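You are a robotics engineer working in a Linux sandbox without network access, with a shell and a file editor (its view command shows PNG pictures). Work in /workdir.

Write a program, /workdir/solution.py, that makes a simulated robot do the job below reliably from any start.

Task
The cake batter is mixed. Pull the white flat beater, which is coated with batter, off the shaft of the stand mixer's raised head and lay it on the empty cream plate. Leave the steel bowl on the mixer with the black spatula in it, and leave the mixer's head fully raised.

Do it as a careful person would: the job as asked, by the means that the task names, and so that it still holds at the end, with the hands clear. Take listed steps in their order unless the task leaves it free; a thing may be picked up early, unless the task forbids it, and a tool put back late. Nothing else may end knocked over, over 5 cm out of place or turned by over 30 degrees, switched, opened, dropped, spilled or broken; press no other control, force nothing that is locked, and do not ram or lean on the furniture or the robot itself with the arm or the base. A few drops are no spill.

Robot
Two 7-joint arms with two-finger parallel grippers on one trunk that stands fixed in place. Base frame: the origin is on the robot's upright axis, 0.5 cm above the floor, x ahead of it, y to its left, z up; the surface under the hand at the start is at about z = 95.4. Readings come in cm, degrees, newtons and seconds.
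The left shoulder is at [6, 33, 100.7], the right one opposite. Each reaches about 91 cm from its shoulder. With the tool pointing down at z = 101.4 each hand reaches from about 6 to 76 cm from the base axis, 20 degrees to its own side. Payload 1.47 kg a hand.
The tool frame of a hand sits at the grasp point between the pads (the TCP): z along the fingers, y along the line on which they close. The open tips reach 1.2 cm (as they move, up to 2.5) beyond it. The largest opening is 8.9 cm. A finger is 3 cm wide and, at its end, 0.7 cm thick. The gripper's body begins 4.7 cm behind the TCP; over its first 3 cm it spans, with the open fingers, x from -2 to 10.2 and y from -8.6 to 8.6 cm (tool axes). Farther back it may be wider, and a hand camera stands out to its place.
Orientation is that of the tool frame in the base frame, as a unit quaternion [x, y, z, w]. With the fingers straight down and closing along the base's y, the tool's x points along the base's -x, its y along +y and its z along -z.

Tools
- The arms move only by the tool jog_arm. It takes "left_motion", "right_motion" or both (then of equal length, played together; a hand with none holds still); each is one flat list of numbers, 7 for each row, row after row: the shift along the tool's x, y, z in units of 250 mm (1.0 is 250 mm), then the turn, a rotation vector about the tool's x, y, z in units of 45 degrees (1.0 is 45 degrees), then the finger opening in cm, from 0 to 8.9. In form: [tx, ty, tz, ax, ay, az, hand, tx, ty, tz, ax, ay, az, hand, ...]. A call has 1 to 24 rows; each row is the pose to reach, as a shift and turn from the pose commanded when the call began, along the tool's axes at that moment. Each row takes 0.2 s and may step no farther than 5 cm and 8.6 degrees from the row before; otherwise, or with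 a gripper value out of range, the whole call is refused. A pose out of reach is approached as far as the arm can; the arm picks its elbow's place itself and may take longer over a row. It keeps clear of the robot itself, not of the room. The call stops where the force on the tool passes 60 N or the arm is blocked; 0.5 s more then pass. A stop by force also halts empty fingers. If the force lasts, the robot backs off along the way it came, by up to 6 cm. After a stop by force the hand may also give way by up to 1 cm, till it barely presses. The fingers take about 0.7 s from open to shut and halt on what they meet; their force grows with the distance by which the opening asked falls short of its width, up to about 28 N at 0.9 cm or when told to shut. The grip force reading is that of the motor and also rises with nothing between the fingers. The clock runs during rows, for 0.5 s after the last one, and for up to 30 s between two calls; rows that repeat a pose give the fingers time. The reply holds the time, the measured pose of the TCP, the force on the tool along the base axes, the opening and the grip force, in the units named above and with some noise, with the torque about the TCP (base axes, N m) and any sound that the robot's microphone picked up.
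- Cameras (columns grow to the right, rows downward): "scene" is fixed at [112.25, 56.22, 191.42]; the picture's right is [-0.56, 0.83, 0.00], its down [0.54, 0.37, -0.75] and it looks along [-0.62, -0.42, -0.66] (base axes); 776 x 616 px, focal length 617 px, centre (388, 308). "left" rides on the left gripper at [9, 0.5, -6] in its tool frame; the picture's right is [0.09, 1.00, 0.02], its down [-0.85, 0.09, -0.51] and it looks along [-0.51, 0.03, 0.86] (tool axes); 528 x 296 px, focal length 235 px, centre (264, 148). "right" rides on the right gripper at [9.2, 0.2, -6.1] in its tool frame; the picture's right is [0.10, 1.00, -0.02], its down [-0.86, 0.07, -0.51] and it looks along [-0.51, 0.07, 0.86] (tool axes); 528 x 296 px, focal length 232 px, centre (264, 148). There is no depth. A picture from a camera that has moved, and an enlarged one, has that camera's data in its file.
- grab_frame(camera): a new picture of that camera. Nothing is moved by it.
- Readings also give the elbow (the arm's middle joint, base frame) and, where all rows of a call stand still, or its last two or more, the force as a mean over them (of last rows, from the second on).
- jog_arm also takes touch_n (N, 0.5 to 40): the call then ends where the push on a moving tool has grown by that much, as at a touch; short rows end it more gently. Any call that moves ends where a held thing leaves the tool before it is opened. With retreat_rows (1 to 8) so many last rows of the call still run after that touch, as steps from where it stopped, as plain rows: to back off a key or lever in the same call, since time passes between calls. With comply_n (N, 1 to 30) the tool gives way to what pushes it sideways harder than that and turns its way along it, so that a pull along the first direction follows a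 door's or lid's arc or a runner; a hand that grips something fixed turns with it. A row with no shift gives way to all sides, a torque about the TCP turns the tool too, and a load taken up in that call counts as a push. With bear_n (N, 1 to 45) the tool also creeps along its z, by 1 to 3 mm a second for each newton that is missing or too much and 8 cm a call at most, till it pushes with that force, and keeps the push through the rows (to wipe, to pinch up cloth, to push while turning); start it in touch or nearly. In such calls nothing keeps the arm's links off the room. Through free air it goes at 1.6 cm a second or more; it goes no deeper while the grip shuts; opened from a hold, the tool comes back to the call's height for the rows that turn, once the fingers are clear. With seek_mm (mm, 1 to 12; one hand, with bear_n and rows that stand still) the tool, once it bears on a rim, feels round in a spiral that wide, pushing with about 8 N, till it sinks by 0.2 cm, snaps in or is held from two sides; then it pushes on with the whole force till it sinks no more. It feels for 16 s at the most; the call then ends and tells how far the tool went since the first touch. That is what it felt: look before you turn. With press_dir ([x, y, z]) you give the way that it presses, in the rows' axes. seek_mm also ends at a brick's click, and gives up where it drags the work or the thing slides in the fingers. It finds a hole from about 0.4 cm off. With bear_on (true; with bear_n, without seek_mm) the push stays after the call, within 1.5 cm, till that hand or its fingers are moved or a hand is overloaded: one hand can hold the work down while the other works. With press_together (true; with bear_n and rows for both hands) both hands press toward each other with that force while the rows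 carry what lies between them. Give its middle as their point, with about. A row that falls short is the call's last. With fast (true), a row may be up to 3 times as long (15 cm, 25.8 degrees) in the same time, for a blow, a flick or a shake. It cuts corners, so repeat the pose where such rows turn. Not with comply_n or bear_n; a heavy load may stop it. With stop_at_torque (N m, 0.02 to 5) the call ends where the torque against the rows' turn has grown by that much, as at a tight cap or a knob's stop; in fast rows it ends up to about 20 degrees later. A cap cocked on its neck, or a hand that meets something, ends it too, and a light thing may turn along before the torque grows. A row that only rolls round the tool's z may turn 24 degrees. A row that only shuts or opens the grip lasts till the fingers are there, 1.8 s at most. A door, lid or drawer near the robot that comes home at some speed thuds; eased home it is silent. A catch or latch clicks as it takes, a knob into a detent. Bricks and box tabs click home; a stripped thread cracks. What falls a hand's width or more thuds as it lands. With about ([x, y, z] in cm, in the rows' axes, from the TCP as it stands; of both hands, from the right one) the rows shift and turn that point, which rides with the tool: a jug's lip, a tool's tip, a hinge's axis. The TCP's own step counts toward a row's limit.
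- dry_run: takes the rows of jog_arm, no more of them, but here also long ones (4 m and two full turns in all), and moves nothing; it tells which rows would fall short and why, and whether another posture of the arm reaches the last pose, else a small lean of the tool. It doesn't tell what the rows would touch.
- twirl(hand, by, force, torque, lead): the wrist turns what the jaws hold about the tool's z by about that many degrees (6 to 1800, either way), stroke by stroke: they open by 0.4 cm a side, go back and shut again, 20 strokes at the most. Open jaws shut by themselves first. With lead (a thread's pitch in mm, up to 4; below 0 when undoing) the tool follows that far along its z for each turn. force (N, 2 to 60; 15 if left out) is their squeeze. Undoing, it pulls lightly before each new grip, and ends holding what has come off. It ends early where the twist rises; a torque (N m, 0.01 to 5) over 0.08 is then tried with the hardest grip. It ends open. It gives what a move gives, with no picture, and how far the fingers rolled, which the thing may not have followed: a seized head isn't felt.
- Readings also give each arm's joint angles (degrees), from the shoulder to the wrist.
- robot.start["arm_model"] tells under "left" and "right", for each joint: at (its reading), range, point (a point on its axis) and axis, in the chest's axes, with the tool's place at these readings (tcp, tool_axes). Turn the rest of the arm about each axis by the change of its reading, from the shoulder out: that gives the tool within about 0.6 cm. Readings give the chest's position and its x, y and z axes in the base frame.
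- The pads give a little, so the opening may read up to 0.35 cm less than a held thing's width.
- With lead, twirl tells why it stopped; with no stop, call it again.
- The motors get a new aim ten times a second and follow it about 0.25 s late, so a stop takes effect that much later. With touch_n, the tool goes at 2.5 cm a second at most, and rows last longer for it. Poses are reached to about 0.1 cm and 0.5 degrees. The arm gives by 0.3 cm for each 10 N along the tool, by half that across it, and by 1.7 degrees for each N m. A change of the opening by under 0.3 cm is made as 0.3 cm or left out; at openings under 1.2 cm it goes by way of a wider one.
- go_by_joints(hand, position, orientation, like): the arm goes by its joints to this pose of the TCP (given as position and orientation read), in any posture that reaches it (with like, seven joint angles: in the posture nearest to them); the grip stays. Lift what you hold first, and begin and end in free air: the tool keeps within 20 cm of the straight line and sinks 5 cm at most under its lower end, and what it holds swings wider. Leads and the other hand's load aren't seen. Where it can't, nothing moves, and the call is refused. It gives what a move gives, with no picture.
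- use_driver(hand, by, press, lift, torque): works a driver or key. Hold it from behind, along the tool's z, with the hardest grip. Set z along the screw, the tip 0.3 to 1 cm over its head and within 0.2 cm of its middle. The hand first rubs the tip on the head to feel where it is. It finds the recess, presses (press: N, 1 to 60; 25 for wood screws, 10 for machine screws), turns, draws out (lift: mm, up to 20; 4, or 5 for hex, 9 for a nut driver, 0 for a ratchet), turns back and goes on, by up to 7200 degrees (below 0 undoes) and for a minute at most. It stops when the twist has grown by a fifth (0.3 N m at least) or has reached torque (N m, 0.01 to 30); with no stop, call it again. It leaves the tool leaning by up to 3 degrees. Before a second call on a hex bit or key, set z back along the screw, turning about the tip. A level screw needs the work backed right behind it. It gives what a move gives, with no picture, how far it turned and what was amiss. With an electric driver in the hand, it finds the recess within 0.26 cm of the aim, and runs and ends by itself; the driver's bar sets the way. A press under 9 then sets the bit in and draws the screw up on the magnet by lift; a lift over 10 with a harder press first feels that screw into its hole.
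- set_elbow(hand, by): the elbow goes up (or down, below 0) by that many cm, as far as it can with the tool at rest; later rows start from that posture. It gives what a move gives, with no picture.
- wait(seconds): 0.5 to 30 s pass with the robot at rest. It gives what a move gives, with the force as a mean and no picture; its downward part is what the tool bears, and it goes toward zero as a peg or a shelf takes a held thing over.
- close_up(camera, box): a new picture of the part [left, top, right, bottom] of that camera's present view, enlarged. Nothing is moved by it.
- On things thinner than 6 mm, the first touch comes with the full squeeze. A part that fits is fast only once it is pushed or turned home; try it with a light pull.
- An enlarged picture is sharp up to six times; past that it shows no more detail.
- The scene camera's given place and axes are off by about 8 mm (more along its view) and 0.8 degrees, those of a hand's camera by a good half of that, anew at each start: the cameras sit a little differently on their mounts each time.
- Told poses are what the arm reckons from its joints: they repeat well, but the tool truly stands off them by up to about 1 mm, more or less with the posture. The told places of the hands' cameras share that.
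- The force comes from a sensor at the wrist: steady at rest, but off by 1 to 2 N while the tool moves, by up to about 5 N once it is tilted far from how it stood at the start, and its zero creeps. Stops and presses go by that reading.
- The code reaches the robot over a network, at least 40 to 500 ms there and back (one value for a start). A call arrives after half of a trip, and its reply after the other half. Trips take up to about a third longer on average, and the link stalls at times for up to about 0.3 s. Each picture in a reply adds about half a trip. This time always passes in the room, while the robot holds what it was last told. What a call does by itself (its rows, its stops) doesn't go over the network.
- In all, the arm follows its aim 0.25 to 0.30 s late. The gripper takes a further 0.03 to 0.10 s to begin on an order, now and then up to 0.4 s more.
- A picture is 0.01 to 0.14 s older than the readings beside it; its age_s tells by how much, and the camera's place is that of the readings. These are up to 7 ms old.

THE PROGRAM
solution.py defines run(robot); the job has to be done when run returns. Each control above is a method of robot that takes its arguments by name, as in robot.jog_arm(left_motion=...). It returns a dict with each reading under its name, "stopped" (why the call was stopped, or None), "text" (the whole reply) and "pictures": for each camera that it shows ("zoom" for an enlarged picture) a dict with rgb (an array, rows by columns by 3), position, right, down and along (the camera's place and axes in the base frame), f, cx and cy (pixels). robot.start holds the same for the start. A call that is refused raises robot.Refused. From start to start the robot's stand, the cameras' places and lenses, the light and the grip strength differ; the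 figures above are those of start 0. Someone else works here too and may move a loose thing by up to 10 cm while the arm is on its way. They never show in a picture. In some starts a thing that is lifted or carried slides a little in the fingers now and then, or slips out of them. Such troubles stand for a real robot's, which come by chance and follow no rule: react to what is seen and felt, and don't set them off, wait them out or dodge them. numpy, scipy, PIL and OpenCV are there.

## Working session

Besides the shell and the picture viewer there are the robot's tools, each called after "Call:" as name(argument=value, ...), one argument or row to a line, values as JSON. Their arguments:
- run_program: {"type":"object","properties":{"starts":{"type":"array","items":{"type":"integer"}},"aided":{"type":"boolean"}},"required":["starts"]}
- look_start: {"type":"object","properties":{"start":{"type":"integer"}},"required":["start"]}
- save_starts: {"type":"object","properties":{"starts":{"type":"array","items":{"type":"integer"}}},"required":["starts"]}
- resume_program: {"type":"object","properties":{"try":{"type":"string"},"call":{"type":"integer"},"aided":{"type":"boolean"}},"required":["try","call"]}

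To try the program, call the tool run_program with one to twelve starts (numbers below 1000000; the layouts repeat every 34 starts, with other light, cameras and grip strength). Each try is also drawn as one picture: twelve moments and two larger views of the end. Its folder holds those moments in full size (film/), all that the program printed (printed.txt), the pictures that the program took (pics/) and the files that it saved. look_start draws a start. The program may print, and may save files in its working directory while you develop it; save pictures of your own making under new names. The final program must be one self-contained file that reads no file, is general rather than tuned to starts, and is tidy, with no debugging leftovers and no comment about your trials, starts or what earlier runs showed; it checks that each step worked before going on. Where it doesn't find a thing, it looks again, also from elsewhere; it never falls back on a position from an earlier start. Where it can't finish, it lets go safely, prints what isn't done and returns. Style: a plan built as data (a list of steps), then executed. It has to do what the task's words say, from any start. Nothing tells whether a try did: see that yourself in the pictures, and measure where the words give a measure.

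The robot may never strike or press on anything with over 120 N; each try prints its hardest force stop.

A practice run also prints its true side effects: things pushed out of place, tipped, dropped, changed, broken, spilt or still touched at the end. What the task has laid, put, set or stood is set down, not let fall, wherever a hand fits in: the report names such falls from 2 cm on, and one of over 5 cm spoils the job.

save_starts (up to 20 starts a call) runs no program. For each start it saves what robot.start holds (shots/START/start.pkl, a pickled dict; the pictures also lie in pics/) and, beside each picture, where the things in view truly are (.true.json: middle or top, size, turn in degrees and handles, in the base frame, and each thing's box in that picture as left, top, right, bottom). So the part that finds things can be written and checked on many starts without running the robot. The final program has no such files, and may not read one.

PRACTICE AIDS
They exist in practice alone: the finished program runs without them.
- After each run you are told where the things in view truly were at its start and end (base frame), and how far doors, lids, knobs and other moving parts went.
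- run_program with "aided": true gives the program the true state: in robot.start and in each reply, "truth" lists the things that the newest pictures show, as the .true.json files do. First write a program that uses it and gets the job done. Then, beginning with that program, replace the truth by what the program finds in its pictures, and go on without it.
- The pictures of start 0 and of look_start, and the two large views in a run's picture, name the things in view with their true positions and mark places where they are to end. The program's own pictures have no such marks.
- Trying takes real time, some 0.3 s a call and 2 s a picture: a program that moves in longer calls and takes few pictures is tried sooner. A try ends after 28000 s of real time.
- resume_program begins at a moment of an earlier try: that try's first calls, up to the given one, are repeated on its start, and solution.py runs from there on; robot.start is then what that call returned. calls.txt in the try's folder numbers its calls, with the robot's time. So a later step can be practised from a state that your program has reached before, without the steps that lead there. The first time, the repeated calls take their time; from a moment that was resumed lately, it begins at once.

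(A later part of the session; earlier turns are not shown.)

Call:
run_program(
  starts=[10202,10233,10215,10229,10218,10221,10201,10206,10211,10214,10223,10226],
  aided=false,
)

```text
start 10202: the program ran to its end; ended at 172 s after 122 calls; force stops 0; side effects: none; picture: runs/071_start10202/film.png
truly, at the start (base frame, cm): flat beater middle [76.1, 27.4, 126.0], turned 50.0 degrees; cream side plate middle [80.6, -9.0, 98.3], turned 51.0 degrees; vanilla bottle cap middle [54.9, -62.6, 114.7], turned 176.0 degrees; vanilla bottle middle [54.9, -62.6, 105.6], turned 176.0 degrees; wire whisk middle [66.1, -33.9, 98.8], turned 114.0 degrees
truly, at the end (base frame, cm): flat beater middle [80.6, -8.9, 98.6], turned -73.0 degrees; cream side plate middle [80.5, -8.7, 98.3], turned 49.0 degrees; rubber spatula middle [73.4, 19.6, 113.5], turned -109.0 degrees; plastic chopping board middle [72.7, -14.5, 96.7], turned 85.0 degrees; wire whisk middle [66.1, -33.9, 98.8], turned 114.0 degrees; steel mixing bowl middle [76.1, 26.0, 108.6], turned 84.0 degrees; beater shaft middle [75.9, 34.3, 130.5], turned to 0.1 degrees (shut 0.0, open 360.0); mixer gear hub middle [75.9, 35.3, 133.0], turned to 0.0 degrees (shut 0.0, open 360.0); vanilla bottle middle [54.9, -62.6, 105.6], turned 176.0 degrees
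truly, parts that move: mixer gear hub turns from 0 (shut) to 360 (open) degrees: 0 at the start, -0.1 to 0.1 on the way, 0 at the end; beater shaft turns from 0 (shut) to 360 (open) degrees: 0 at the start, -0.3 to 0.3 on the way, 0.1 at the end; mixer head turns from 0 (shut) to 57 (open) degrees: 57 at the start, 56.8 to 57 on the way, 57 at the end; mixer speed dial turns from 0 (shut) to 180 (open) degrees: 0 at the start, 0 to 0 on the way, 0 at the end
done: the beater lies on the plate

start 10233: the program ran to its end; ended at 148 s after 112 calls; force stops 0; side effects: beater was dropped, not set down; picture: runs/071_start10233/film.png
truly, at the start (base frame, cm): flat beater middle [67.6, 20.9, 128.6], turned 50.0 degrees; cream side plate middle [73.4, -15.2, 100.3], turned 12.0 degrees; mixer head middle [67.0, 39.9, 132.0], turned to 57.0 degrees (shut 0.0, open 57.0); beater shaft middle [67.4, 27.9, 133.1], turned to -0.0 degrees (shut 0.0, open 360.0); mixer gear hub middle [67.4, 28.9, 135.7], turned to -0.0 degrees (shut 0.0, open 360.0); striped dish cloth middle [52.7, 53.8, 98.4], its own corners [[59.4, 45.3, 98.2], [59.6, 45.9, 98.3], [59.3, 46.0, 98.5], [58.7, 45.6, 98.7]], 26% lying open; rubber spatula middle [64.9, 12.8, 115.8], turned -109.0 degrees; wire whisk middle [63.2, -41.7, 100.8], turned 75.0 degrees; stand mixer middle [67.3, 29.4, 110.5], turned 92.0 degrees; steel mixing bowl middle [67.7, 19.4, 110.9], turned 84.0 degrees; plastic chopping board middle [64.4, -21.9, 98.7], turned 85.0 degrees; vanilla bottle cap middle [55.5, -67.5, 117.0], turned 149.0 degrees; mixer speed dial middle [74.6, 41.0, 133.8], turned to -0.0 degrees (shut 0.0, open 180.0); vanilla bottle middle [55.5, -67.5, 107.7], turned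 149.0 degrees
truly, at the end (base frame, cm): flat beater middle [69.9, -14.6, 101.4], turned -79.0 degrees; cream side plate middle [73.5, -15.2, 100.3], turned 12.0 degrees; rubber spatula middle [64.9, 12.8, 115.8], turned -109.0 degrees; wire whisk middle [63.2, -41.7, 100.8], turned 75.0 degrees; plastic chopping board middle [64.4, -21.9, 98.7], turned 85.0 degrees; steel mixing bowl middle [67.7, 19.4, 110.9], turned 84.0 degrees; beater shaft middle [67.4, 27.9, 133.1], turned to 3.3 degrees (shut 0.0, open 360.0); mixer gear hub middle [67.4, 28.9, 135.7], turned to 1.4 degrees (shut 0.0, open 360.0); vanilla bottle middle [55.5, -67.5, 107.7], turned 149.0 degrees
truly, parts that move: mixer head turns from 0 (shut) to 57 (open) degrees: 57 at the start, 56.8 to 57 on the way, 57 at the end; beater shaft turns from 0 (shut) to 360 (open) degrees: -0 at the start, -0.4 to 3.3 on the way, 3.3 at the end; mixer gear hub turns from 0 (shut) to 360 (open) degrees: -0 at the start, -0.2 to 1.4 on the way, 1.4 at the end; mixer speed dial turns from 0 (shut) to 180 (open) degrees: -0 at the start, -0 to -0 on the way, 0 at the end
could not carry the beater to the plate: the beater slipped out of the fingers
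done: the beater lies on the plate

start 10215: the program ran to its end; ended at 207 s after 143 calls; force stops 0; side effects: none; picture: runs/071_start10215/film.png
truly, at the start (base frame, cm): flat beater middle [72.6, 13.6, 128.0], turned 59.0 degrees; cream side plate middle [86.0, -23.0, 99.9], turned 76.0 degrees; striped dish cloth middle [52.9, 43.8, 97.9], its own corners [[60.8, 36.5, 97.7], [60.8, 37.1, 97.9], [60.5, 37.2, 98.1], [60.0, 36.7, 98.3]], 26% lying open; mixer head middle [69.1, 32.4, 131.4], turned to 57.0 degrees (shut 0.0, open 57.0); ring biscuit middle [59.8, 60.6, 114.9], turned 20.0 degrees; ring biscuit middle [62.8, 57.9, 114.3], turned 57.0 degrees; ring biscuit middle [59.4, 61.1, 111.3], turned -137.0 degrees; ring biscuit middle [63.7, 57.3, 110.8], turned -112.0 degrees; ring biscuit middle [66.8, 55.1, 113.8], turned -142.0 degrees; beater shaft middle [71.3, 20.5, 132.6], turned to -0.0 degrees (shut 0.0, open 360.0); ring biscuit middle [61.2, 62.0, 113.0], turned 80.0 degrees; mixer gear hub middle [71.1, 21.5, 135.2], turned to -0.0 degrees (shut 0.0, open 360.0); ring biscuit middle [58.6, 65.1, 114.3], turned -1.0 degrees; ring biscuit middle [64.8, 58.5, 113.1], turned 122.0 degrees; ring biscuit middle [67.1, 57.6, 114.5], turned 94.0 degrees; stand mixer middle [70.9, 22.0, 110.0], turned 101.0 degrees
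truly, at the end (base frame, cm): flat beater middle [86.8, -23.0, 100.4], turned -179.0 degrees; cream side plate middle [86.0, -22.9, 99.9], turned 74.0 degrees; mixer gear hub middle [71.1, 21.6, 135.2], turned to 3.0 degrees (shut 0.0, open 360.0); beater shaft middle [71.2, 20.5, 132.6], turned to 7.1 degrees (shut 0.0, open 360.0); plastic chopping board middle [75.9, -28.9, 98.2], turned 94.0 degrees; mixer head middle [69.1, 32.4, 131.4], turned to 57.0 degrees (shut 0.0, open 57.0); rubber spatula middle [71.1, 5.4, 115.3], turned -100.0 degrees; mixer speed dial middle [76.4, 34.6, 133.2], turned to 0.0 degrees (shut 0.0, open 180.0); wire whisk middle [78.5, -49.0, 100.7], turned 50.0 degrees; steel mixing bowl middle [72.8, 12.2, 110.4], turned 93.0 degrees
truly, parts that move: mixer head turns from 0 (shut) to 57 (open) degrees: 57 at the start, 57 to 57 on the way, 57 at the end; beater shaft turns from 0 (shut) to 360 (open) degrees: -0 at the start, -0 to 7.5 on the way, 7.1 at the end; mixer gear hub turns from 0 (shut) to 360 (open) degrees: -0 at the start, -0 to 3.1 on the way, 3 at the end; mixer speed dial turns from 0 (shut) to 180 (open) degrees: 0 at the start, 0 to 0 on the way, 0 at the end
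done: the beater lies on the plate

start 10229: the program ran to its end; ended at 197 s after 135 calls; force stops 0; side effects: none; picture: runs/071_start10229/film.png
truly, at the start (base frame, cm): flat beater middle [65.5, 19.9, 128.2], turned 63.0 degrees; cream side plate middle [79.9, -17.9, 100.2], turned -85.0 degrees; mixer head middle [60.7, 38.3, 131.6], turned to 57.0 degrees (shut 0.0, open 57.0); striped dish cloth middle [43.9, 48.6, 98.2], its own corners [[52.2, 41.8, 98.0], [52.2, 42.5, 98.2], [51.9, 42.5, 98.4], [51.5, 42.0, 98.6]], 26% lying open; beater shaft middle [63.7, 26.7, 132.8], turned to -0.0 degrees (shut 0.0, open 360.0); mixer gear hub middle [63.5, 27.7, 135.3], turned to -0.0 degrees (shut 0.0, open 360.0); stand mixer middle [63.3, 28.2, 110.3], turned 104.0 degrees; ring biscuit middle [52.3, 62.6, 115.8], turned 61.0 degrees; ring biscuit middle [56.8, 59.8, 115.2], turned -138.0 degrees; ring biscuit middle [53.2, 61.9, 112.0], turned -108.0 degrees; mixer speed dial middle [67.9, 40.9, 133.4], turned to 0.0 degrees (shut 0.0, open 180.0); ring biscuit middle [48.4, 65.7, 112.6], turned -134.0 degrees; ring biscuit middle [56.9, 62.5, 116.0], turned 98.0 degrees; steel mixing bowl middle [65.8, 18.5, 110.6], turned 96.0 degrees; rubber spatula middle [64.6, 11.5, 115.6], turned -96.0 degrees; ring biscuit middle [50.3, 66.8, 114.4], turned 84.0 degrees
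truly, at the end (base frame, cm): flat beater middle [80.7, -17.9, 100.8], turned 18.0 degrees; cream side plate middle [79.6, -18.2, 100.2], turned -88.0 degrees; mixer gear hub middle [63.5, 27.7, 135.3], turned to 3.4 degrees (shut 0.0, open 360.0); beater shaft middle [63.6, 26.6, 132.8], turned to 8.2 degrees (shut 0.0, open 360.0); plastic chopping board middle [71.6, -22.2, 98.5], turned 98.0 degrees; mixer head middle [60.7, 38.3, 131.6], turned to 57.0 degrees (shut 0.0, open 57.0); mixer speed dial middle [67.9, 40.9, 133.4], turned to 0.0 degrees (shut 0.0, open 180.0); rubber spatula middle [64.6, 11.6, 115.5], turned -96.0 degrees; wire whisk middle [72.3, -43.7, 100.8], turned 64.0 degrees; steel mixing bowl middle [65.8, 18.5, 110.6], turned 96.0 degrees
truly, parts that move: mixer head turns from 0 (shut) to 57 (open) degrees: 57 at the start, 57 to 57 on the way, 57 at the end; beater shaft turns from 0 (shut) to 360 (open) degrees: -0 at the start, -0 to 11.2 on the way, 8.2 at the end; mixer gear hub turns from 0 (shut) to 360 (open) degrees: -0 at the start, -0 to 4.7 on the way, 3.4 at the end; mixer speed dial turns from 0 (shut) to 180 (open) degrees: 0 at the start, 0 to 0 on the way, 0 at the end
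done: the beater lies on the plate

start 10218: the program ran to its end; ended at 210 s after 127 calls; force stops 0; side effects: none; picture: runs/071_start10218/film.png
truly, at the start (base frame, cm): flat beater middle [66.7, 17.6, 126.4], turned 52.0 degrees; cream side plate middle [75.8, -19.1, 98.6], turned 8.0 degrees; mixer head middle [65.5, 36.4, 129.7], turned to 57.0 degrees (shut 0.0, open 57.0); beater shaft middle [66.3, 24.5, 130.9], turned to 0.0 degrees (shut 0.0, open 360.0); mixer gear hub middle [66.2, 25.5, 133.5], turned to 0.0 degrees (shut 0.0, open 360.0); striped dish cloth middle [50.9, 49.5, 96.6], its own corners [[57.8, 41.4, 96.4], [58.0, 42.1, 96.5], [57.7, 42.1, 96.7], [57.1, 41.7, 96.9]], 26% lying open; vanilla bottle cap middle [46.4, -68.5, 114.9], turned 93.0 degrees; stand mixer middle [66.1, 26.0, 108.5], turned 94.0 degrees; wire whisk middle [62.7, -42.6, 99.4], turned 71.0 degrees; rubber spatula middle [64.3, 9.5, 113.8], turned -107.0 degrees; steel mixing bowl middle [66.8, 16.1, 108.9], turned 86.0 degrees; mixer speed dial middle [72.9, 37.7, 131.6], turned to 0.0 degrees (shut 0.0, open 180.0); plastic chopping board middle [65.0, -24.7, 96.9], turned 87.0 degrees; vanilla bottle middle [46.4, -68.5, 105.8], turned 93.0 degrees; ring biscuit middle [63.0, 61.4, 109.4], turned -119.0 degrees; ring biscuit middle [59.2, 65.7, 110.0], turned -144.0 degrees
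truly, at the end (base frame, cm): flat beater middle [76.3, -18.8, 99.0], turned 3.0 degrees; cream side plate middle [75.4, -18.8, 98.6], turned 6.0 degrees; mixer gear hub middle [66.2, 25.5, 133.5], turned to 1.9 degrees (shut 0.0, open 360.0); beater shaft middle [66.2, 24.5, 130.9], turned to 4.5 degrees (shut 0.0, open 360.0); mixer head middle [65.5, 36.4, 129.7], turned to 57.0 degrees (shut 0.0, open 57.0); mixer speed dial middle [72.9, 37.7, 131.6], turned to 0.0 degrees (shut 0.0, open 180.0); plastic chopping board middle [65.0, -24.7, 96.9], turned 87.0 degrees; wire whisk middle [62.7, -42.6, 99.4], turned 71.0 degrees; rubber spatula middle [64.3, 9.6, 113.7], turned -107.0 degrees
truly, parts that move: mixer head turns from 0 (shut) to 57 (open) degrees: 57 at the start, 57 to 57 on the way, 57 at the end; beater shaft turns from 0 (shut) to 360 (open) degrees: 0 at the start, -0.2 to 6.4 on the way, 4.5 at the end; mixer gear hub turns from 0 (shut) to 360 (open) degrees: 0 at the start, -0.1 to 2.7 on the way, 1.9 at the end; mixer speed dial turns from 0 (shut) to 180 (open) degrees: 0 at the start, 0 to 0 on the way, 0 at the end
done: the beater lies on the plate

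start 10221: the program ran to its end; ended at 147 s after 119 calls; force stops 0; side effects: none; picture: runs/071_start10221/film.png
truly, at the start (base frame, cm): flat beater middle [61.5, 26.0, 128.8], turned 61.0 degrees; cream side plate middle [75.3, -9.0, 100.6], turned 157.0 degrees; mixer head middle [57.3, 44.6, 132.2], turned to 57.0 degrees (shut 0.0, open 57.0); beater shaft middle [60.0, 32.8, 133.4], turned to -0.0 degrees (shut 0.0, open 360.0); mixer gear hub middle [59.7, 33.8, 136.0], turned to -0.0 degrees (shut 0.0, open 360.0); stand mixer middle [59.5, 34.3, 110.7], turned 103.0 degrees; rubber spatula middle [60.4, 17.6, 116.1], turned -98.0 degrees; steel mixing bowl middle [61.9, 24.6, 111.1], turned 95.0 degrees; striped dish cloth middle [40.6, 55.4, 98.6], its own corners [[48.8, 48.4, 98.4], [48.8, 49.1, 98.6], [48.5, 49.1, 98.8], [48.1, 48.6, 99.0]], 26% lying open; mixer speed dial middle [64.5, 47.1, 134.1], turned to 0.0 degrees (shut 0.0, open 180.0); ring biscuit middle [53.7, 65.6, 116.8], turned -140.0 degrees; ring biscuit middle [50.0, 68.0, 113.3], turned -110.0 degrees; wire whisk middle [67.1, -34.1, 101.4], turned 80.0 degrees; ring biscuit middle [45.5, 71.7, 118.1], turned 22.0 degrees; ring biscuit middle [53.9, 68.5, 117.6], turned 97.0 degrees; ring biscuit middle [44.9, 72.2, 114.0], turned -135.0 degrees
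truly, at the end (base frame, cm): flat beater middle [75.6, -8.7, 100.9], turned 31.0 degrees; cream side plate middle [75.1, -9.1, 100.6], turned 155.0 degrees; mixer gear hub middle [59.7, 33.8, 136.0], turned to 2.1 degrees (shut 0.0, open 360.0); beater shaft middle [59.9, 32.8, 133.4], turned to 5.0 degrees (shut 0.0, open 360.0); mixer head middle [57.3, 44.6, 132.2], turned to 57.0 degrees (shut 0.0, open 57.0); plastic chopping board middle [66.6, -16.6, 98.9], turned 96.0 degrees; mixer speed dial middle [64.5, 47.1, 134.1], turned to 0.0 degrees (shut 0.0, open 180.0); wire whisk middle [67.1, -34.1, 101.4], turned 80.0 degrees
truly, parts that move: mixer head turns from 0 (shut) to 57 (open) degrees: 57 at the start, 57 to 57 on the way, 57 at the end; beater shaft turns from 0 (shut) to 360 (open) degrees: -0 at the start, -0.4 to 5.5 on the way, 5 at the end; mixer gear hub turns from 0 (shut) to 360 (open) degrees: -0 at the start, -0.2 to 2.3 on the way, 2.1 at the end; mixer speed dial turns from 0 (shut) to 180 (open) degrees: 0 at the start, 0 to 0 on the way, 0 at the end
done: the beater lies on the plate

start 10201: the program ran to its end; ended at 161 s after 120 calls; force stops 0; side effects: none; picture: runs/071_start10201/film.png
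truly, at the start (base frame, cm): flat beater middle [63.4, 14.0, 130.0], turned 58.0 degrees; cream side plate middle [75.9, -21.7, 101.8], turned -106.0 degrees; mixer head middle [60.1, 32.9, 133.4], turned to 57.0 degrees (shut 0.0, open 57.0); beater shaft middle [62.2, 21.0, 134.6], turned to 0.0 degrees (shut 0.0, open 360.0); striped dish cloth middle [43.9, 44.5, 99.7], its own corners [[51.8, 37.1, 99.5], [51.8, 37.8, 99.7], [51.5, 37.8, 99.9], [51.0, 37.3, 100.1]], 26% lying open; mixer gear hub middle [62.0, 22.0, 137.2], turned to 0.0 degrees (shut 0.0, open 360.0); stand mixer middle [61.8, 22.5, 111.9], turned 100.0 degrees; ring biscuit middle [57.6, 54.5, 117.3], turned -143.0 degrees; ring biscuit middle [53.2, 57.7, 117.9], turned 57.0 degrees; mixer speed dial middle [67.4, 35.0, 135.2], turned to 0.0 degrees (shut 0.0, open 180.0); ring biscuit middle [54.1, 57.0, 114.0], turned -113.0 degrees; ring biscuit middle [57.9, 57.3, 118.1], turned 94.0 degrees; ring biscuit middle [55.4, 58.3, 116.6], turned 122.0 degrees; ring biscuit middle [49.4, 61.3, 114.6], turned -138.0 degrees; ring biscuit middle [58.2, 59.0, 119.7], turned 88.0 degrees; ring biscuit middle [55.0, 59.8, 114.9], turned 131.0 degrees
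truly, at the end (base frame, cm): flat beater middle [76.4, -21.6, 102.1], turned 15.0 degrees; cream side plate middle [75.8, -21.7, 101.8], turned -106.0 degrees; mixer gear hub middle [62.0, 22.0, 137.2], turned to 2.5 degrees (shut 0.0, open 360.0); beater shaft middle [62.1, 21.0, 134.6], turned to 5.9 degrees (shut 0.0, open 360.0); mixer head middle [60.0, 32.9, 133.4], turned to 57.0 degrees (shut 0.0, open 57.0); mixer speed dial middle [67.4, 35.0, 135.2], turned to 0.0 degrees (shut 0.0, open 180.0); plastic chopping board middle [66.4, -28.8, 100.1], turned 93.0 degrees; wire whisk middle [66.1, -46.2, 102.6], turned 77.0 degrees; vanilla bottle cap middle [61.1, -72.3, 118.4], turned 156.0 degrees; rubber spatula middle [61.9, 5.7, 117.2], turned -100.0 degrees
truly, parts that move: mixer head turns from 0 (shut) to 57 (open) degrees: 57 at the start, 57 to 57 on the way, 57 at the end; beater shaft turns from 0 (shut) to 360 (open) degrees: 0 at the start, -0.2 to 6.3 on the way, 5.9 at the end; mixer gear hub turns from 0 (shut) to 360 (open) degrees: 0 at the start, -0.1 to 2.6 on the way, 2.5 at the end; mixer speed dial turns from 0 (shut) to 180 (open) degrees: 0 at the start, 0 to 0 on the way, 0 at the end
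done: the beater lies on the plate

start 10206: the program ran to its end; ended at 155 s after 110 calls; force stops 0; side effects: none; picture: runs/071_start10206/film.png
truly, at the start (base frame, cm): flat beater middle [57.1, 12.1, 115.8], turned 59.0 degrees; cream side plate middle [67.5, -19.3, 90.5], turned -169.0 degrees; glass jar lid middle [51.8, 58.2, 121.1], turned 93.0 degrees; ring biscuit middle [44.9, 54.1, 104.5], turned 21.0 degrees; ring biscuit middle [43.8, 58.2, 103.9], turned 0.0 degrees; ring biscuit middle [45.8, 60.9, 104.3], turned 97.0 degrees; ring biscuit middle [47.7, 51.6, 103.9], turned 58.0 degrees; ring biscuit middle [44.4, 62.5, 103.7], turned -121.0 degrees; ring biscuit middle [46.2, 55.3, 102.7], turned 81.0 degrees; ring biscuit middle [45.7, 59.4, 103.2], turned 144.0 degrees; ring biscuit middle [48.8, 55.8, 104.3], turned 89.0 degrees; ring biscuit middle [44.5, 54.5, 101.1], turned -136.0 degrees; ring biscuit middle [50.3, 56.7, 105.3], turned 115.0 degrees; ring biscuit middle [51.9, 52.8, 105.4], turned 89.0 degrees; ring biscuit middle [49.6, 52.1, 102.8], turned 123.0 degrees; ring biscuit middle [44.1, 59.7, 100.4], turned 177.0 degrees
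truly, at the end (base frame, cm): flat beater middle [67.8, -19.2, 90.8], turned 3.0 degrees; cream side plate middle [67.2, -19.3, 90.5], turned -170.0 degrees; mixer gear hub middle [55.7, 19.2, 122.2], turned to 0.6 degrees (shut 0.0, open 360.0); beater shaft middle [55.9, 18.3, 119.9], turned to 1.4 degrees (shut 0.0, open 360.0); mixer head middle [53.8, 28.9, 118.8], turned to 57.0 degrees (shut 0.0, open 57.0); mixer speed dial middle [60.4, 30.9, 120.5], turned to 0.0 degrees (shut 0.0, open 180.0); rubber spatula middle [55.9, 4.6, 104.3], turned -99.0 degrees; plastic chopping board middle [60.6, -26.2, 89.0], turned 94.0 degrees; steel mixing bowl middle [57.4, 10.8, 99.9], turned 93.0 degrees; wire whisk middle [62.7, -44.7, 91.0], turned 95.0 degrees
truly, parts that move: mixer gear hub turns from 0 (shut) to 360 (open) degrees: 0 at the start, -0.4 to 0.6 on the way, 0.6 at the end; beater shaft turns from 0 (shut) to 360 (open) degrees: 0 at the start, -1 to 1.5 on the way, 1.4 at the end; mixer head turns from 0 (shut) to 57 (open) degrees: 57 at the start, 57 to 57 on the way, 57 at the end; mixer speed dial turns from 0 (shut) to 180 (open) degrees: 0 at the start, 0 to 0 on the way, 0 at the end
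done: the beater lies on the plate

start 10211: the program ran to its end; ended at 164 s after 130 calls; force stops 0; side effects: none; picture: runs/071_start10211/film.png
truly, at the start (base frame, cm): flat beater middle [57.0, 9.3, 113.9], turned 50.0 degrees; cream side plate middle [60.9, -23.5, 89.1], turned 66.0 degrees; glass jar lid middle [58.6, 54.6, 122.3], turned 84.0 degrees; ring biscuit middle [50.6, 51.3, 104.4], turned 12.0 degrees; ring biscuit middle [50.0, 55.9, 103.8], turned -9.0 degrees; ring biscuit middle [53.1, 48.2, 103.8], turned 49.0 degrees; ring biscuit middle [52.1, 52.5, 102.5], turned 72.0 degrees; ring biscuit middle [52.6, 58.4, 104.2], turned 88.0 degrees; ring biscuit middle [50.1, 51.9, 100.8], turned -145.0 degrees; ring biscuit middle [51.4, 60.4, 103.6], turned -130.0 degrees; ring biscuit middle [52.3, 56.8, 103.0], turned 135.0 degrees; ring biscuit middle [55.0, 52.5, 104.2], turned 80.0 degrees; ring biscuit middle [56.7, 53.3, 105.3], turned 106.0 degrees; ring biscuit middle [50.6, 57.5, 100.0], turned 168.0 degrees; ring biscuit middle [57.8, 48.8, 105.4], turned 80.0 degrees; ring biscuit middle [55.2, 48.5, 102.6], turned 114.0 degrees
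truly, at the end (base frame, cm): flat beater middle [61.1, -23.5, 89.4], turned -59.0 degrees; cream side plate middle [60.9, -23.4, 89.1], turned 65.0 degrees; mixer gear hub middle [56.7, 16.4, 120.2], turned to 0.3 degrees (shut 0.0, open 360.0); beater shaft middle [56.8, 15.4, 117.9], turned to 0.6 degrees (shut 0.0, open 360.0); plastic chopping board middle [54.5, -28.4, 87.6], turned 85.0 degrees; mixer head middle [56.4, 26.1, 116.9], turned to 57.0 degrees (shut 0.0, open 57.0); wire whisk middle [52.1, -43.6, 89.8], turned 69.0 degrees; mixer speed dial middle [63.0, 27.0, 118.5], turned to 0.0 degrees (shut 0.0, open 180.0); rubber spatula middle [54.7, 2.2, 102.6], turned -108.0 degrees; steel mixing bowl middle [57.1, 8.0, 98.3], turned 84.0 degrees
truly, parts that move: mixer head turns from 0 (shut) to 57 (open) degrees: 57 at the start, 57 to 57 on the way, 57 at the end; mixer gear hub turns from 0 (shut) to 360 (open) degrees: -0 at the start, -0 to 0.3 on the way, 0.3 at the end; mixer speed dial turns from 0 (shut) to 180 (open) degrees: -0 at the start, -0 to -0 on the way, 0 at the end; beater shaft turns from 0 (shut) to 360 (open) degrees: -0 at the start, -0 to 0.6 on the way, 0.6 at the end
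done: the beater lies on the plate

start 10214: the program ran to its end; ended at 192 s after 116 calls; force stops 0; side effects: none; picture: runs/071_start10214/film.png
truly, at the start (base frame, cm): flat beater middle [51.1, 10.5, 112.7], turned 54.0 degrees; cream side plate middle [58.0, -21.5, 88.1], turned 88.0 degrees; mixer gear hub middle [50.4, 17.5, 119.0], turned to 0.0 degrees (shut 0.0, open 360.0); beater shaft middle [50.5, 16.6, 116.7], turned to 0.0 degrees (shut 0.0, open 360.0); mixer head middle [49.4, 27.1, 115.7], turned to 57.0 degrees (shut 0.0, open 57.0); mixer speed dial middle [55.9, 28.4, 117.3], turned to -0.0 degrees (shut 0.0, open 180.0); rubber spatula middle [49.3, 3.3, 101.6], turned -105.0 degrees; steel mixing bowl middle [51.3, 9.2, 97.3], turned 88.0 degrees; stand mixer middle [50.3, 17.9, 96.9], turned 96.0 degrees; ring biscuit middle [48.6, 46.0, 101.6], turned -147.0 degrees; ring biscuit middle [45.0, 49.1, 102.2], turned 52.0 degrees; ring biscuit middle [49.1, 48.4, 102.3], turned 90.0 degrees; ring biscuit middle [49.5, 49.9, 103.7], turned 84.0 degrees; ring biscuit middle [47.0, 49.4, 101.0], turned 118.0 degrees; ring biscuit middle [45.8, 48.4, 98.7], turned -117.0 degrees
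truly, at the end (base frame, cm): flat beater middle [58.3, -21.7, 88.5], turned -13.0 degrees; cream side plate middle [58.0, -21.5, 88.1], turned 88.0 degrees; mixer gear hub middle [50.4, 17.5, 119.0], turned to 1.8 degrees (shut 0.0, open 360.0); beater shaft middle [50.4, 16.6, 116.7], turned to 4.2 degrees (shut 0.0, open 360.0); mixer head middle [49.4, 27.1, 115.7], turned to 57.0 degrees (shut 0.0, open 57.0); mixer speed dial middle [55.9, 28.4, 117.3], turned to 0.0 degrees (shut 0.0, open 180.0); plastic chopping board middle [51.0, -26.9, 86.6], turned 89.0 degrees; rubber spatula middle [49.3, 3.4, 101.5], turned -105.0 degrees; wire whisk middle [51.6, -46.8, 88.7], turned 48.0 degrees; steel mixing bowl middle [51.2, 9.2, 97.3], turned 88.0 degrees
truly, parts that move: mixer gear hub turns from 0 (shut) to 360 (open) degrees: 0 at the start, -0.1 to 1.8 on the way, 1.8 at the end; beater shaft turns from 0 (shut) to 360 (open) degrees: 0 at the start, -0.2 to 4.2 on the way, 4.2 at the end; mixer head turns from 0 (shut) to 57 (open) degrees: 57 at the start, 57 to 57 on the way, 57 at the end; mixer speed dial turns from 0 (shut) to 180 (open) degrees: -0 at the start, -0 to -0 on the way, 0 at the end
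done: the beater lies on the plate

start 10223: the program ran to its end; ended at 140 s after 110 calls; force stops 0; side effects: none; picture: runs/071_start10223/film.png
truly, at the start (base frame, cm): flat beater middle [51.2, 15.8, 113.1], turned 62.0 degrees; cream side plate middle [62.3, -15.9, 88.5], turned 51.0 degrees; glass jar lid middle [44.1, 60.5, 117.7], turned 96.0 degrees; ring biscuit middle [37.7, 56.3, 101.8], turned 23.0 degrees; ring biscuit middle [36.4, 60.2, 101.3], turned 2.0 degrees; ring biscuit middle [40.5, 54.0, 101.3], turned 60.0 degrees; ring biscuit middle [38.3, 62.8, 101.6], turned 100.0 degrees; ring biscuit middle [41.4, 58.1, 101.6], turned 91.0 degrees; ring biscuit middle [42.7, 59.0, 102.6], turned 117.0 degrees; ring biscuit middle [38.8, 57.6, 100.1], turned 83.0 degrees; ring biscuit middle [38.3, 61.4, 100.6], turned 146.0 degrees; ring biscuit middle [44.5, 55.3, 102.7], turned 92.0 degrees; ring biscuit middle [36.9, 64.3, 101.1], turned -118.0 degrees; ring biscuit middle [37.3, 56.7, 98.6], turned -134.0 degrees; ring biscuit middle [44.3, 53.9, 101.5], turned 98.0 degrees; ring biscuit middle [42.3, 54.6, 100.2], turned 125.0 degrees
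truly, at the end (base frame, cm): flat beater middle [62.8, -15.9, 88.9], turned 2.0 degrees; cream side plate middle [62.2, -15.9, 88.5], turned 50.0 degrees; mixer gear hub middle [49.6, 22.7, 119.4], turned to 0.7 degrees (shut 0.0, open 360.0); beater shaft middle [49.8, 21.8, 117.1], turned to 1.6 degrees (shut 0.0, open 360.0); mixer head middle [47.3, 32.1, 116.1], turned to 57.0 degrees (shut 0.0, open 57.0); mixer speed dial middle [53.6, 34.3, 117.7], turned to 0.0 degrees (shut 0.0, open 180.0); plastic chopping board middle [56.2, -21.3, 87.0], turned 97.0 degrees; rubber spatula middle [50.4, 8.5, 101.9], turned -97.0 degrees; wire whisk middle [54.9, -39.8, 89.0], turned 66.0 degrees; steel mixing bowl middle [51.5, 14.6, 97.6], turned 96.0 degrees; vanilla bottle cap middle [53.1, -58.9, 104.1], turned 144.0 degrees
truly, parts that move: mixer head turns from 0 (shut) to 57 (open) degrees: 57 at the start, 57 to 57 on the way, 57 at the end; mixer gear hub turns from 0 (shut) to 360 (open) degrees: 0 at the start, 0 to 0.7 on the way, 0.7 at the end; mixer speed dial turns from 0 (shut) to 180 (open) degrees: 0 at the start, 0 to 0 on the way, 0 at the end; beater shaft turns from 0 (shut) to 360 (open) degrees: 0 at the start, 0 to 1.6 on the way, 1.6 at the end
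done: the beater lies on the plate

start 10226: the program ran to its end; ended at 147 s after 114 calls; force stops 0; side effects: none; picture: runs/071_start10226/film.png
truly, at the start (base frame, cm): flat beater middle [56.0, 7.4, 112.9], turned 52.0 degrees; cream side plate middle [63.8, -26.9, 88.0], turned 52.0 degrees; glass jar lid middle [56.6, 52.9, 120.6], turned 85.0 degrees; ring biscuit middle [48.8, 49.5, 103.0], turned 13.0 degrees; ring biscuit middle [48.2, 54.0, 102.4], turned -8.0 degrees; ring biscuit middle [51.4, 46.6, 102.4], turned 50.0 degrees; ring biscuit middle [50.7, 56.5, 102.8], turned 89.0 degrees; ring biscuit middle [49.4, 58.5, 102.2], turned -128.0 degrees; ring biscuit middle [50.3, 50.7, 101.1], turned 73.0 degrees; ring biscuit middle [48.4, 50.1, 99.5], turned -144.0 degrees; ring biscuit middle [50.4, 55.0, 101.6], turned 136.0 degrees; ring biscuit middle [53.2, 50.8, 102.8], turned 81.0 degrees; ring biscuit middle [54.8, 51.6, 103.8], turned 107.0 degrees; ring biscuit middle [48.8, 55.5, 98.7], turned 169.0 degrees; ring biscuit middle [53.4, 46.8, 101.2], turned 115.0 degrees; ring biscuit middle [56.0, 47.2, 104.0], turned 81.0 degrees
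truly, at the end (base frame, cm): flat beater middle [64.2, -26.9, 88.3], turned -28.0 degrees; cream side plate middle [63.9, -26.8, 88.0], turned 51.0 degrees; mixer gear hub middle [55.5, 14.5, 119.2], turned to 1.3 degrees (shut 0.0, open 360.0); beater shaft middle [55.5, 13.6, 116.9], turned to 3.1 degrees (shut 0.0, open 360.0); plastic chopping board middle [54.2, -30.3, 86.6], turned 87.0 degrees; mixer head middle [54.9, 24.2, 115.9], turned to 57.0 degrees (shut 0.0, open 57.0); wire whisk middle [46.6, -47.1, 88.6], turned 93.0 degrees; mixer speed dial middle [61.6, 25.3, 117.5], turned to 0.0 degrees (shut 0.0, open 180.0); vanilla bottle cap middle [41.0, -63.8, 103.6], turned 139.0 degrees; rubber spatula middle [53.8, 0.4, 101.6], turned -107.0 degrees; vanilla bottle middle [41.0, -63.8, 95.0], turned 139.0 degrees; steel mixing bowl middle [56.0, 6.2, 97.3], turned 85.0 degrees; glass mixing bowl middle [63.6, -65.0, 90.8], turned 90.0 degrees; small prep bowl middle [63.6, -64.5, 90.3], turned 90.0 degrees; deep prep bowl middle [63.6, -64.4, 89.9], turned 90.0 degrees
truly, parts that move: mixer head turns from 0 (shut) to 57 (open) degrees: 57 at the start, 57 to 57 on the way, 57 at the end; mixer gear hub turns from 0 (shut) to 360 (open) degrees: 0 at the start, 0 to 1.4 on the way, 1.3 at the end; mixer speed dial turns from 0 (shut) to 180 (open) degrees: 0 at the start, 0 to 0 on the way, 0 at the end; beater shaft turns from 0 (shut) to 360 (open) degrees: 0 at the start, -0.1 to 3.5 on the way, 3.1 at the end
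done: the beater lies on the plate
```

View /workdir/runs/071_start10233/film.png

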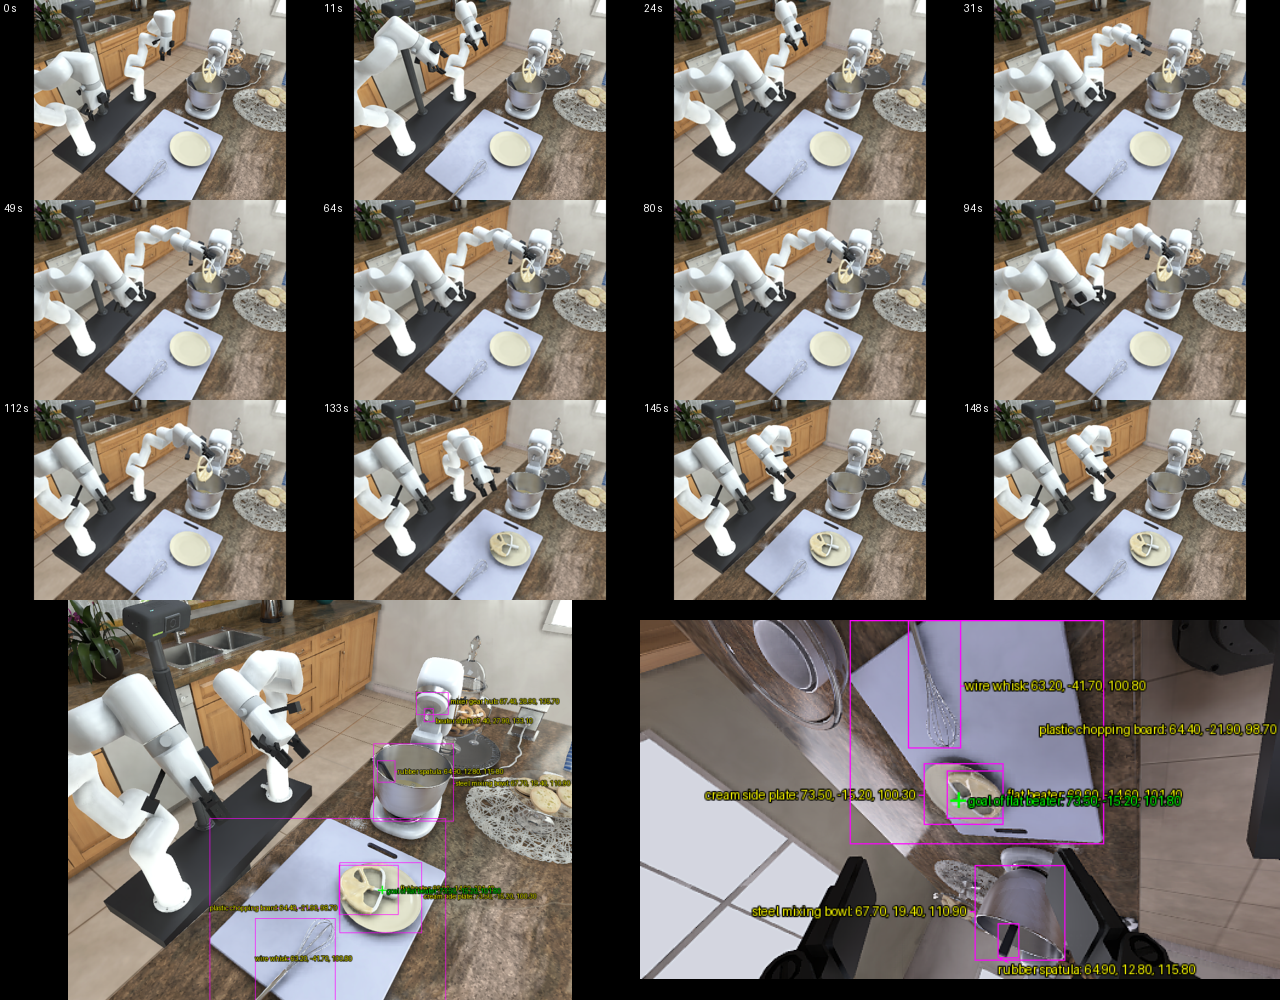

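```bash
cd /workdir; ls runs/071_start10233 runs/071_start10233/pics runs/071_start10233/film; cut -c1-200 runs/071_start10233/calls.txt | tail -45
```

```text
runs/071_start10233:
calls.txt
film
film.png
pics
printed.txt
solution.py

runs/071_start10233/film:
00_0s.png
01_11s.png
02_24s.png
03_31s.png
04_49s.png
05_64s.png
06_80s.png
07_94s.png
08_112s.png
09_133s.png
10_145s.png
11_148s.png

runs/071_start10233/pics:
000_left.json
000_left.png
000_right.json
000_right.png
000_scene.json
000_scene.png
005_right.json
005_right.png
010_left.json
010_left.png
011_left.json
011_left.png
013_right.json
013_right.png
014_scene.json
014_scene.png
015_left.json
015_left.png
017_zoom.json
017_zoom.png
018_right.json
018_right.png
019_zoom.json
019_zoom.png
020_scene.json
020_scene.png
021_zoom.json
021_zoom.png
024_right.json
024_right.png
025_left.json
025_left.png
027_right.json
027_right.png
028_scene.json
028_scene.png
029_scene.json
029_scene.png
036_left.json
036_left.png
037_left.json
037_left.png
041_left.json
041_left.png
078_left.json
078_left.png
079_right.json
079_right.png
080_scene.json
080_scene.png
081_zoom.json
081_zoom.png
119_left.json
119_left.png
120_scene.json
120_scene.png
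121_zoom.json
121_zoom.png
125_left.json
125_left.png
126_scene.json
126_scene.png
127_left.json
127_left.png
128_zoom.json
128_zoom.png
129_scene.json
129_scene.png
130_zoom.json
130_zoom.png
131_left.json
131_left.png
132_right.json
132_right.png
133_scene.json
133_scene.png
134_scene.json
134_scene.png
68 93.7 s go_by_joints
69 94.9 s go_by_joints
70 96.1 s go_by_joints
71 97.4 s go_by_joints
72 98.6 s go_by_joints
73 99.8 s go_by_joints
74 101.1 s go_by_joints
75 102.3 s go_by_joints
76 103.5 s go_by_joints
77 105.0 s go_by_joints
78 106.2 s go_by_joints
79 107.4 s go_by_joints
80 108.7 s go_by_joints
81 109.9 s go_by_joints
82 111.1 s go_by_joints
83 112.3 s wait
84 117.7 s go_by_joints
85 119.0 s go_by_joints
86 121.1 s go_by_joints
87 123.4 s go_by_joints
88 124.8 s go_by_joints
89 126.2 s go_by_joints
90 127.5 s go_by_joints
91 129.7 s jog_arm
92 131.6 s go_by_joints
93 132.9 s go_by_joints
94 134.3 s go_by_joints
95 135.6 s go_by_joints
96 136.7 s wait
97 136.9 s grab_frame
98 137.1 s grab_frame
99 137.4 s close_up
100 139.8 s go_by_joints
101 141.1 s go_by_joints
102 142.2 s wait
103 142.3 s grab_frame
104 142.6 s grab_frame
105 144.9 s grab_frame
106 145.1 s close_up
107 145.4 s grab_frame
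108 145.6 s close_up
109 146.6 s grab_frame
110 146.8 s grab_frame
111 147.1 s grab_frame
112 148.0 s grab_frame
```

```bash
cd /workdir && cat build.sh && cat dev/res3.py && cat dev/wrap.py && ls dev && python - <<'E'
from PIL import Image
d='runs/071_start10233/pics/'
a=Image.open(d+'078_left.png');b=Image.open(d+'081_zoom.png');c=Image.open(d+'130_zoom.png');e=Image.open(d+'079_right.png')
W=Image.new('RGB',(776*2,616+296))
W.paste(b,(0,0));W.paste(c,(776,0));W.paste(a,(0,616));W.paste(e,(776,616));W.save('/tmp/m.png')
E
```

```text
#!/bin/sh
cd /workdir; cat src/*.py > solution.py; for f in "$@"; do cat dev/$f.py >> solution.py; done; python3 -m py_compile solution.py

_init = Job.__init__
def init(job, robot):
    now = robot.start
    import glob
    def miss(d): return min(np.abs(np.subtract(c[3]['left_position'] + c[3]['right_position'], now['left_position'] + now['right_position'])).sum() for c in pickle.load(open(d + '/calls.pkl', 'rb')) if 'left_position' in c[3])
    RUN = min(glob.glob('/workdir/runs/056_*'), key=miss); RUN = (RUN if miss(RUN) < 1 else open('/workdir/dev/RUN.txt').read().strip()).split('/')[-1]; START = RUN.split('start')[1]
    class R:
        start = pickle.load(open(f'/workdir/shots/{START}/start.pkl', 'rb'))
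        def __getattr__(self, k): return getattr(robot, k)
    _init(job, R()); job.link.readings.update(now)
    F = pickle.load(open(f'/workdir/runs/{RUN}/fits.pkl', 'rb'))
    first = lambda who: [f for f in F if f['who'] == who]
    job.mixer = Mixer(*first('find_mixer')[-1]['result'][:2]); job.head = job.mixer.head
    job.plate = Plate(*first('spot_plate')[0]['result'][:2]); job.beater = job.mixer.seated
    f = first('measure_held')[0]; r = f['readings']; h = job.taker = getattr(job, f['taker'])
    for hand, v in zip((job.other(h), h), f['views'][1::-1]):
        P = pose(Rotation.from_quat(r[hand.name + '_orientation']).as_matrix(), r[hand.name + '_position'])
        hand.fix = np.linalg.inv(P) @ v['frame'] @ np.linalg.inv(hand.mount.frame); hand.slack = 0.2
        hand.opening = FULL_OPENING if now[hand.name + '_gripper_width'] > 5 else 0
    a = first('align')[0]; job.scene.fix = a['guesses'][0][0] @ np.linalg.inv(a['result'][0]); job.scene.slack = 0.5
    h.held = Beater(np.linalg.inv(P) @ f['result'][0], f['result'][1]); job.stage = Stage.HELD
Job.__init__ = init


# ======== dev logging
import pickle, time
DEV = dict(T={}, fits=[], log=open('dev_log.txt', 'w'), step='')
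def dlog(*a):
    print(*a, file=DEV['log'], flush=True)
np.set_printoptions(precision=2, suppress=True, linewidth=200)
_call = Link.call
def call(self, control, **a):
    try: r = _call(self, control, **a)
    except Trouble as e:
        dlog('   REFUSED', e, a.get('like')); raise
    DEV['n'] = DEV.get('n', 0) + 1
    for t in r.get('truth') or []: DEV['T'][t['name']] = t
    h = a.get('hand') or ('left' if 'left_motion' in a else 'right' if 'right_motion' in a else None)
    extra = [x[:60] for x in r['text'].split('\n') if not x.startswith(('left_', 'right_', 'chest', 't:', 'left joints', 'right joints')) and 'of its own' not in x]
    DEV.setdefault('calls', []).append((DEV['step'], control, a, {k: v for k, v in r.items() if k not in ('pictures',)}))
    now = {t['name']: t for t in r.get('truth') or []}
    job = DEV.get('job')
    if job is not None and h == job.taker.name and 'flat beater' in now:
        P = job.taker.pose; c = apply(np.linalg.inv(P), now['flat beater']['centre'])
        if length(c) < 12: extra = ['IN', c.round(1), 'g', (-P[2, :3]).round(1)] + extra
    for nm, t in now.items():
        c0 = DEV.setdefault('c0', {}).setdefault((nm, tuple(t.get('size', ()))), t['centre'])
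        if not any(w in nm for w in ('beater', 'biscuit', 'cookie')) and length(np.subtract(c0, t['centre'])) > 0.6:
            dlog('  TROUBLE? MOVED', nm, c0, t['centre'], 't', r['t']); DEV['c0'][nm, tuple(t.get('size', ()))] = t['centre']
    for nm in ('beater shaft', 'mixer head'):
        if nm in now and now[nm]['now'] != DEV.get(nm): DEV[nm] = now[nm]['now']; extra = [nm.split()[1].upper(), DEV[nm]] + extra
    if control == 'go_by_joints':
        d = np.abs(np.array(r[h + '_joint angles']) - a['like']).max()
        dlog('   .', DEV['n'], 'JUMP' if d > 15 else 'hop', h, '%.0f' % d, np.round(a['like']), r[h + '_position'], r[h + '_gripper_width'], *extra)
    elif control == 'jog_arm' and ('pull' in DEV['step'] or 'ease' in DEV['step']):
        R = job.mixer.head.frame[:3, :3]; DEV.setdefault('p0', np.array(r[h + '_position']))
        dlog('   ', DEV['n'], 'PULL d', (r[h + '_position'] - DEV['p0']) @ R, 'F', ((r[h + '_contact_force'] - job.rest[:3]) @ R).round(1), 'M', r[h + '_moment'] @ R, 'w', r[h + '_gripper_width'], *extra)
    elif control == 'jog_arm':
        dlog('   ', DEV['n'], h[0], r[h + '_position'], 'F', r[h + '_contact_force'], 'M', r[h + '_moment'], 'w', r[h + '_gripper_width'], r[h + '_grip_force'], *extra)
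    elif extra and control == 'wait': dlog('   wait', *extra)
    return r
Link.call = call
_best_fit = best_fit
def best_fit(outline, views, guesses, spread, tolerances, about=None):
    r = _best_fit(outline, views, guesses, spread, tolerances, about)
    import sys
    return record(sys._getframe(1).f_code.co_name, views, r, guesses, about)
def record(who, views, r, guesses, about):
    T = DEV['T']; err = ''
    if 'mixer' in who and 'flat beater' in T:
        m = Mixer(r[0], r[1]); b = T['flat beater']
        err = (m.head.frame[:3, :3].T @ (m.seated.middle() - b['centre']), 'hd %.1f' % (np.degrees(np.arctan2(r[0][1, 0], r[0][0, 0])) - b['yaw'] + 48), 's %.3f' % (r[1] / b['size'][2] * 15.03))
    elif 'plate' in who:
        err = (r[0][:3, 3],)
        if 'cream side plate' in T:
            p = T['cream side plate']; err = (r[0][:3, 3] - [*p['centre'][:2], p['foot_top_z'][1]], 's %.3f' % (r[1] / p['size'][0] * 21))
    elif who == 'calibrate': err = (r[0][:3, 3],)
    elif who == 'align': err = ((r[0] - guesses[0][0])[:3, 3],)
    elif 'head' not in who:
        F = r[0]; err = (Beater(F, r[1]).middle(), 'n', F[:3, 0])
        if 'flat beater' in T:
            b = T['flat beater']
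            err = (F[:3, :3].T @ (Beater(F, r[1]).middle() - b['centre']), 'tilt %.1f' % (np.degrees(np.arccos(-F[2, 1])) - b['tilt']), 'yaw %.1f' % ((np.degrees(np.arctan2(-F[1, 2], -F[0, 2])) - b['yaw'] + 180) % 360 - 180))
    dlog('  FIT', who, r[2], *err)
    DEV['fits'].append(dict(who=who, step=DEV['step'], views=[dict(rgb=v.rgb, slack=v.slack, f=v.f, centre=v.centre, frame=v.frame) for v in views], result=r, T=dict(T), guesses=guesses, about=about, taker=DEV['job'].taker.name, readings={k: v for k, v in DEV['job'].link.readings.items() if k not in ('pictures', 'truth')}))
    return r
def logged(name, step):
    def f(job, *a, **k):
        DEV['step'] = name; DEV['job'] = job; t = time.process_time(); dlog('STEP', name, 't', job.link.readings['t'])
        try: return step(job, *a, **k)
        except Trouble as e:
            dlog('  TROUBLE', e); raise
        finally:
            dlog('  cpu %.1f' % (time.process_time() - t), job.grip if 'grip' in name else '')
    return f
PLAN = [s._replace(action=logged(s.name, s.action)) for s in PLAN]
_mh = Job.spot_held
def mh(self):
    DEV['seen'] = []; before = self.taker.held
    h = _mh(self)
    if h is None: dlog('  TROUBLE? held not seen')
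    r, h = h, h or before
    b = h.moved(self.taker.pose)
    record('measure_held', DEV['seen'], (b.frame, b.scale, np.array([blade_evidence([v], b.frame[None], b.scale, 0.2)[0] for v in DEV['seen']])), [(before.frame, before.scale)], None)
    dlog('  FIT   pitch %.0f roll %.0f' % (-np.degrees(np.arctan2(-h.frame[2, 1], -h.frame[0, 1])), np.degrees(np.arcsin(-h.frame[1, 0]))), 'grip at', apply(np.linalg.inv(h.frame), GRIP_AHEAD * Z))
    return r
Job.spot_held = mh
_look = Camera.look
def look(self, *a, **k):
    v = _look(self, *a, **k); DEV.setdefault('seen', []).append(v); return v
Camera.look = look
_run = run
def run(robot):
    try: _run(robot)
    finally: pickle.dump(DEV['fits'], open('fits.pkl', 'wb')); pickle.dump(DEV.get('calls'), open('calls.pkl', 'wb'))
RUN.txt
aims.py
carry.py
e1.py
e2.py
e3.py
e4.py
e5.py
env.py
gstat.py
held.py
held2.py
held3.py
held4.py
inhand.py
inject.py
jumps.py
kin.py
last.py
lg.sh
lib.py
lone.py
lone2.py
lone3.py
m1.png
modes.py
mont.py
once.py
remix.py
res.py
res2.py
res3.py
shaft.py
slips.py
sum.sh
t.py
tab.py
unused.py
wrap.py
y1.py
y2.py
y3.py
y4.py
y5.py
```

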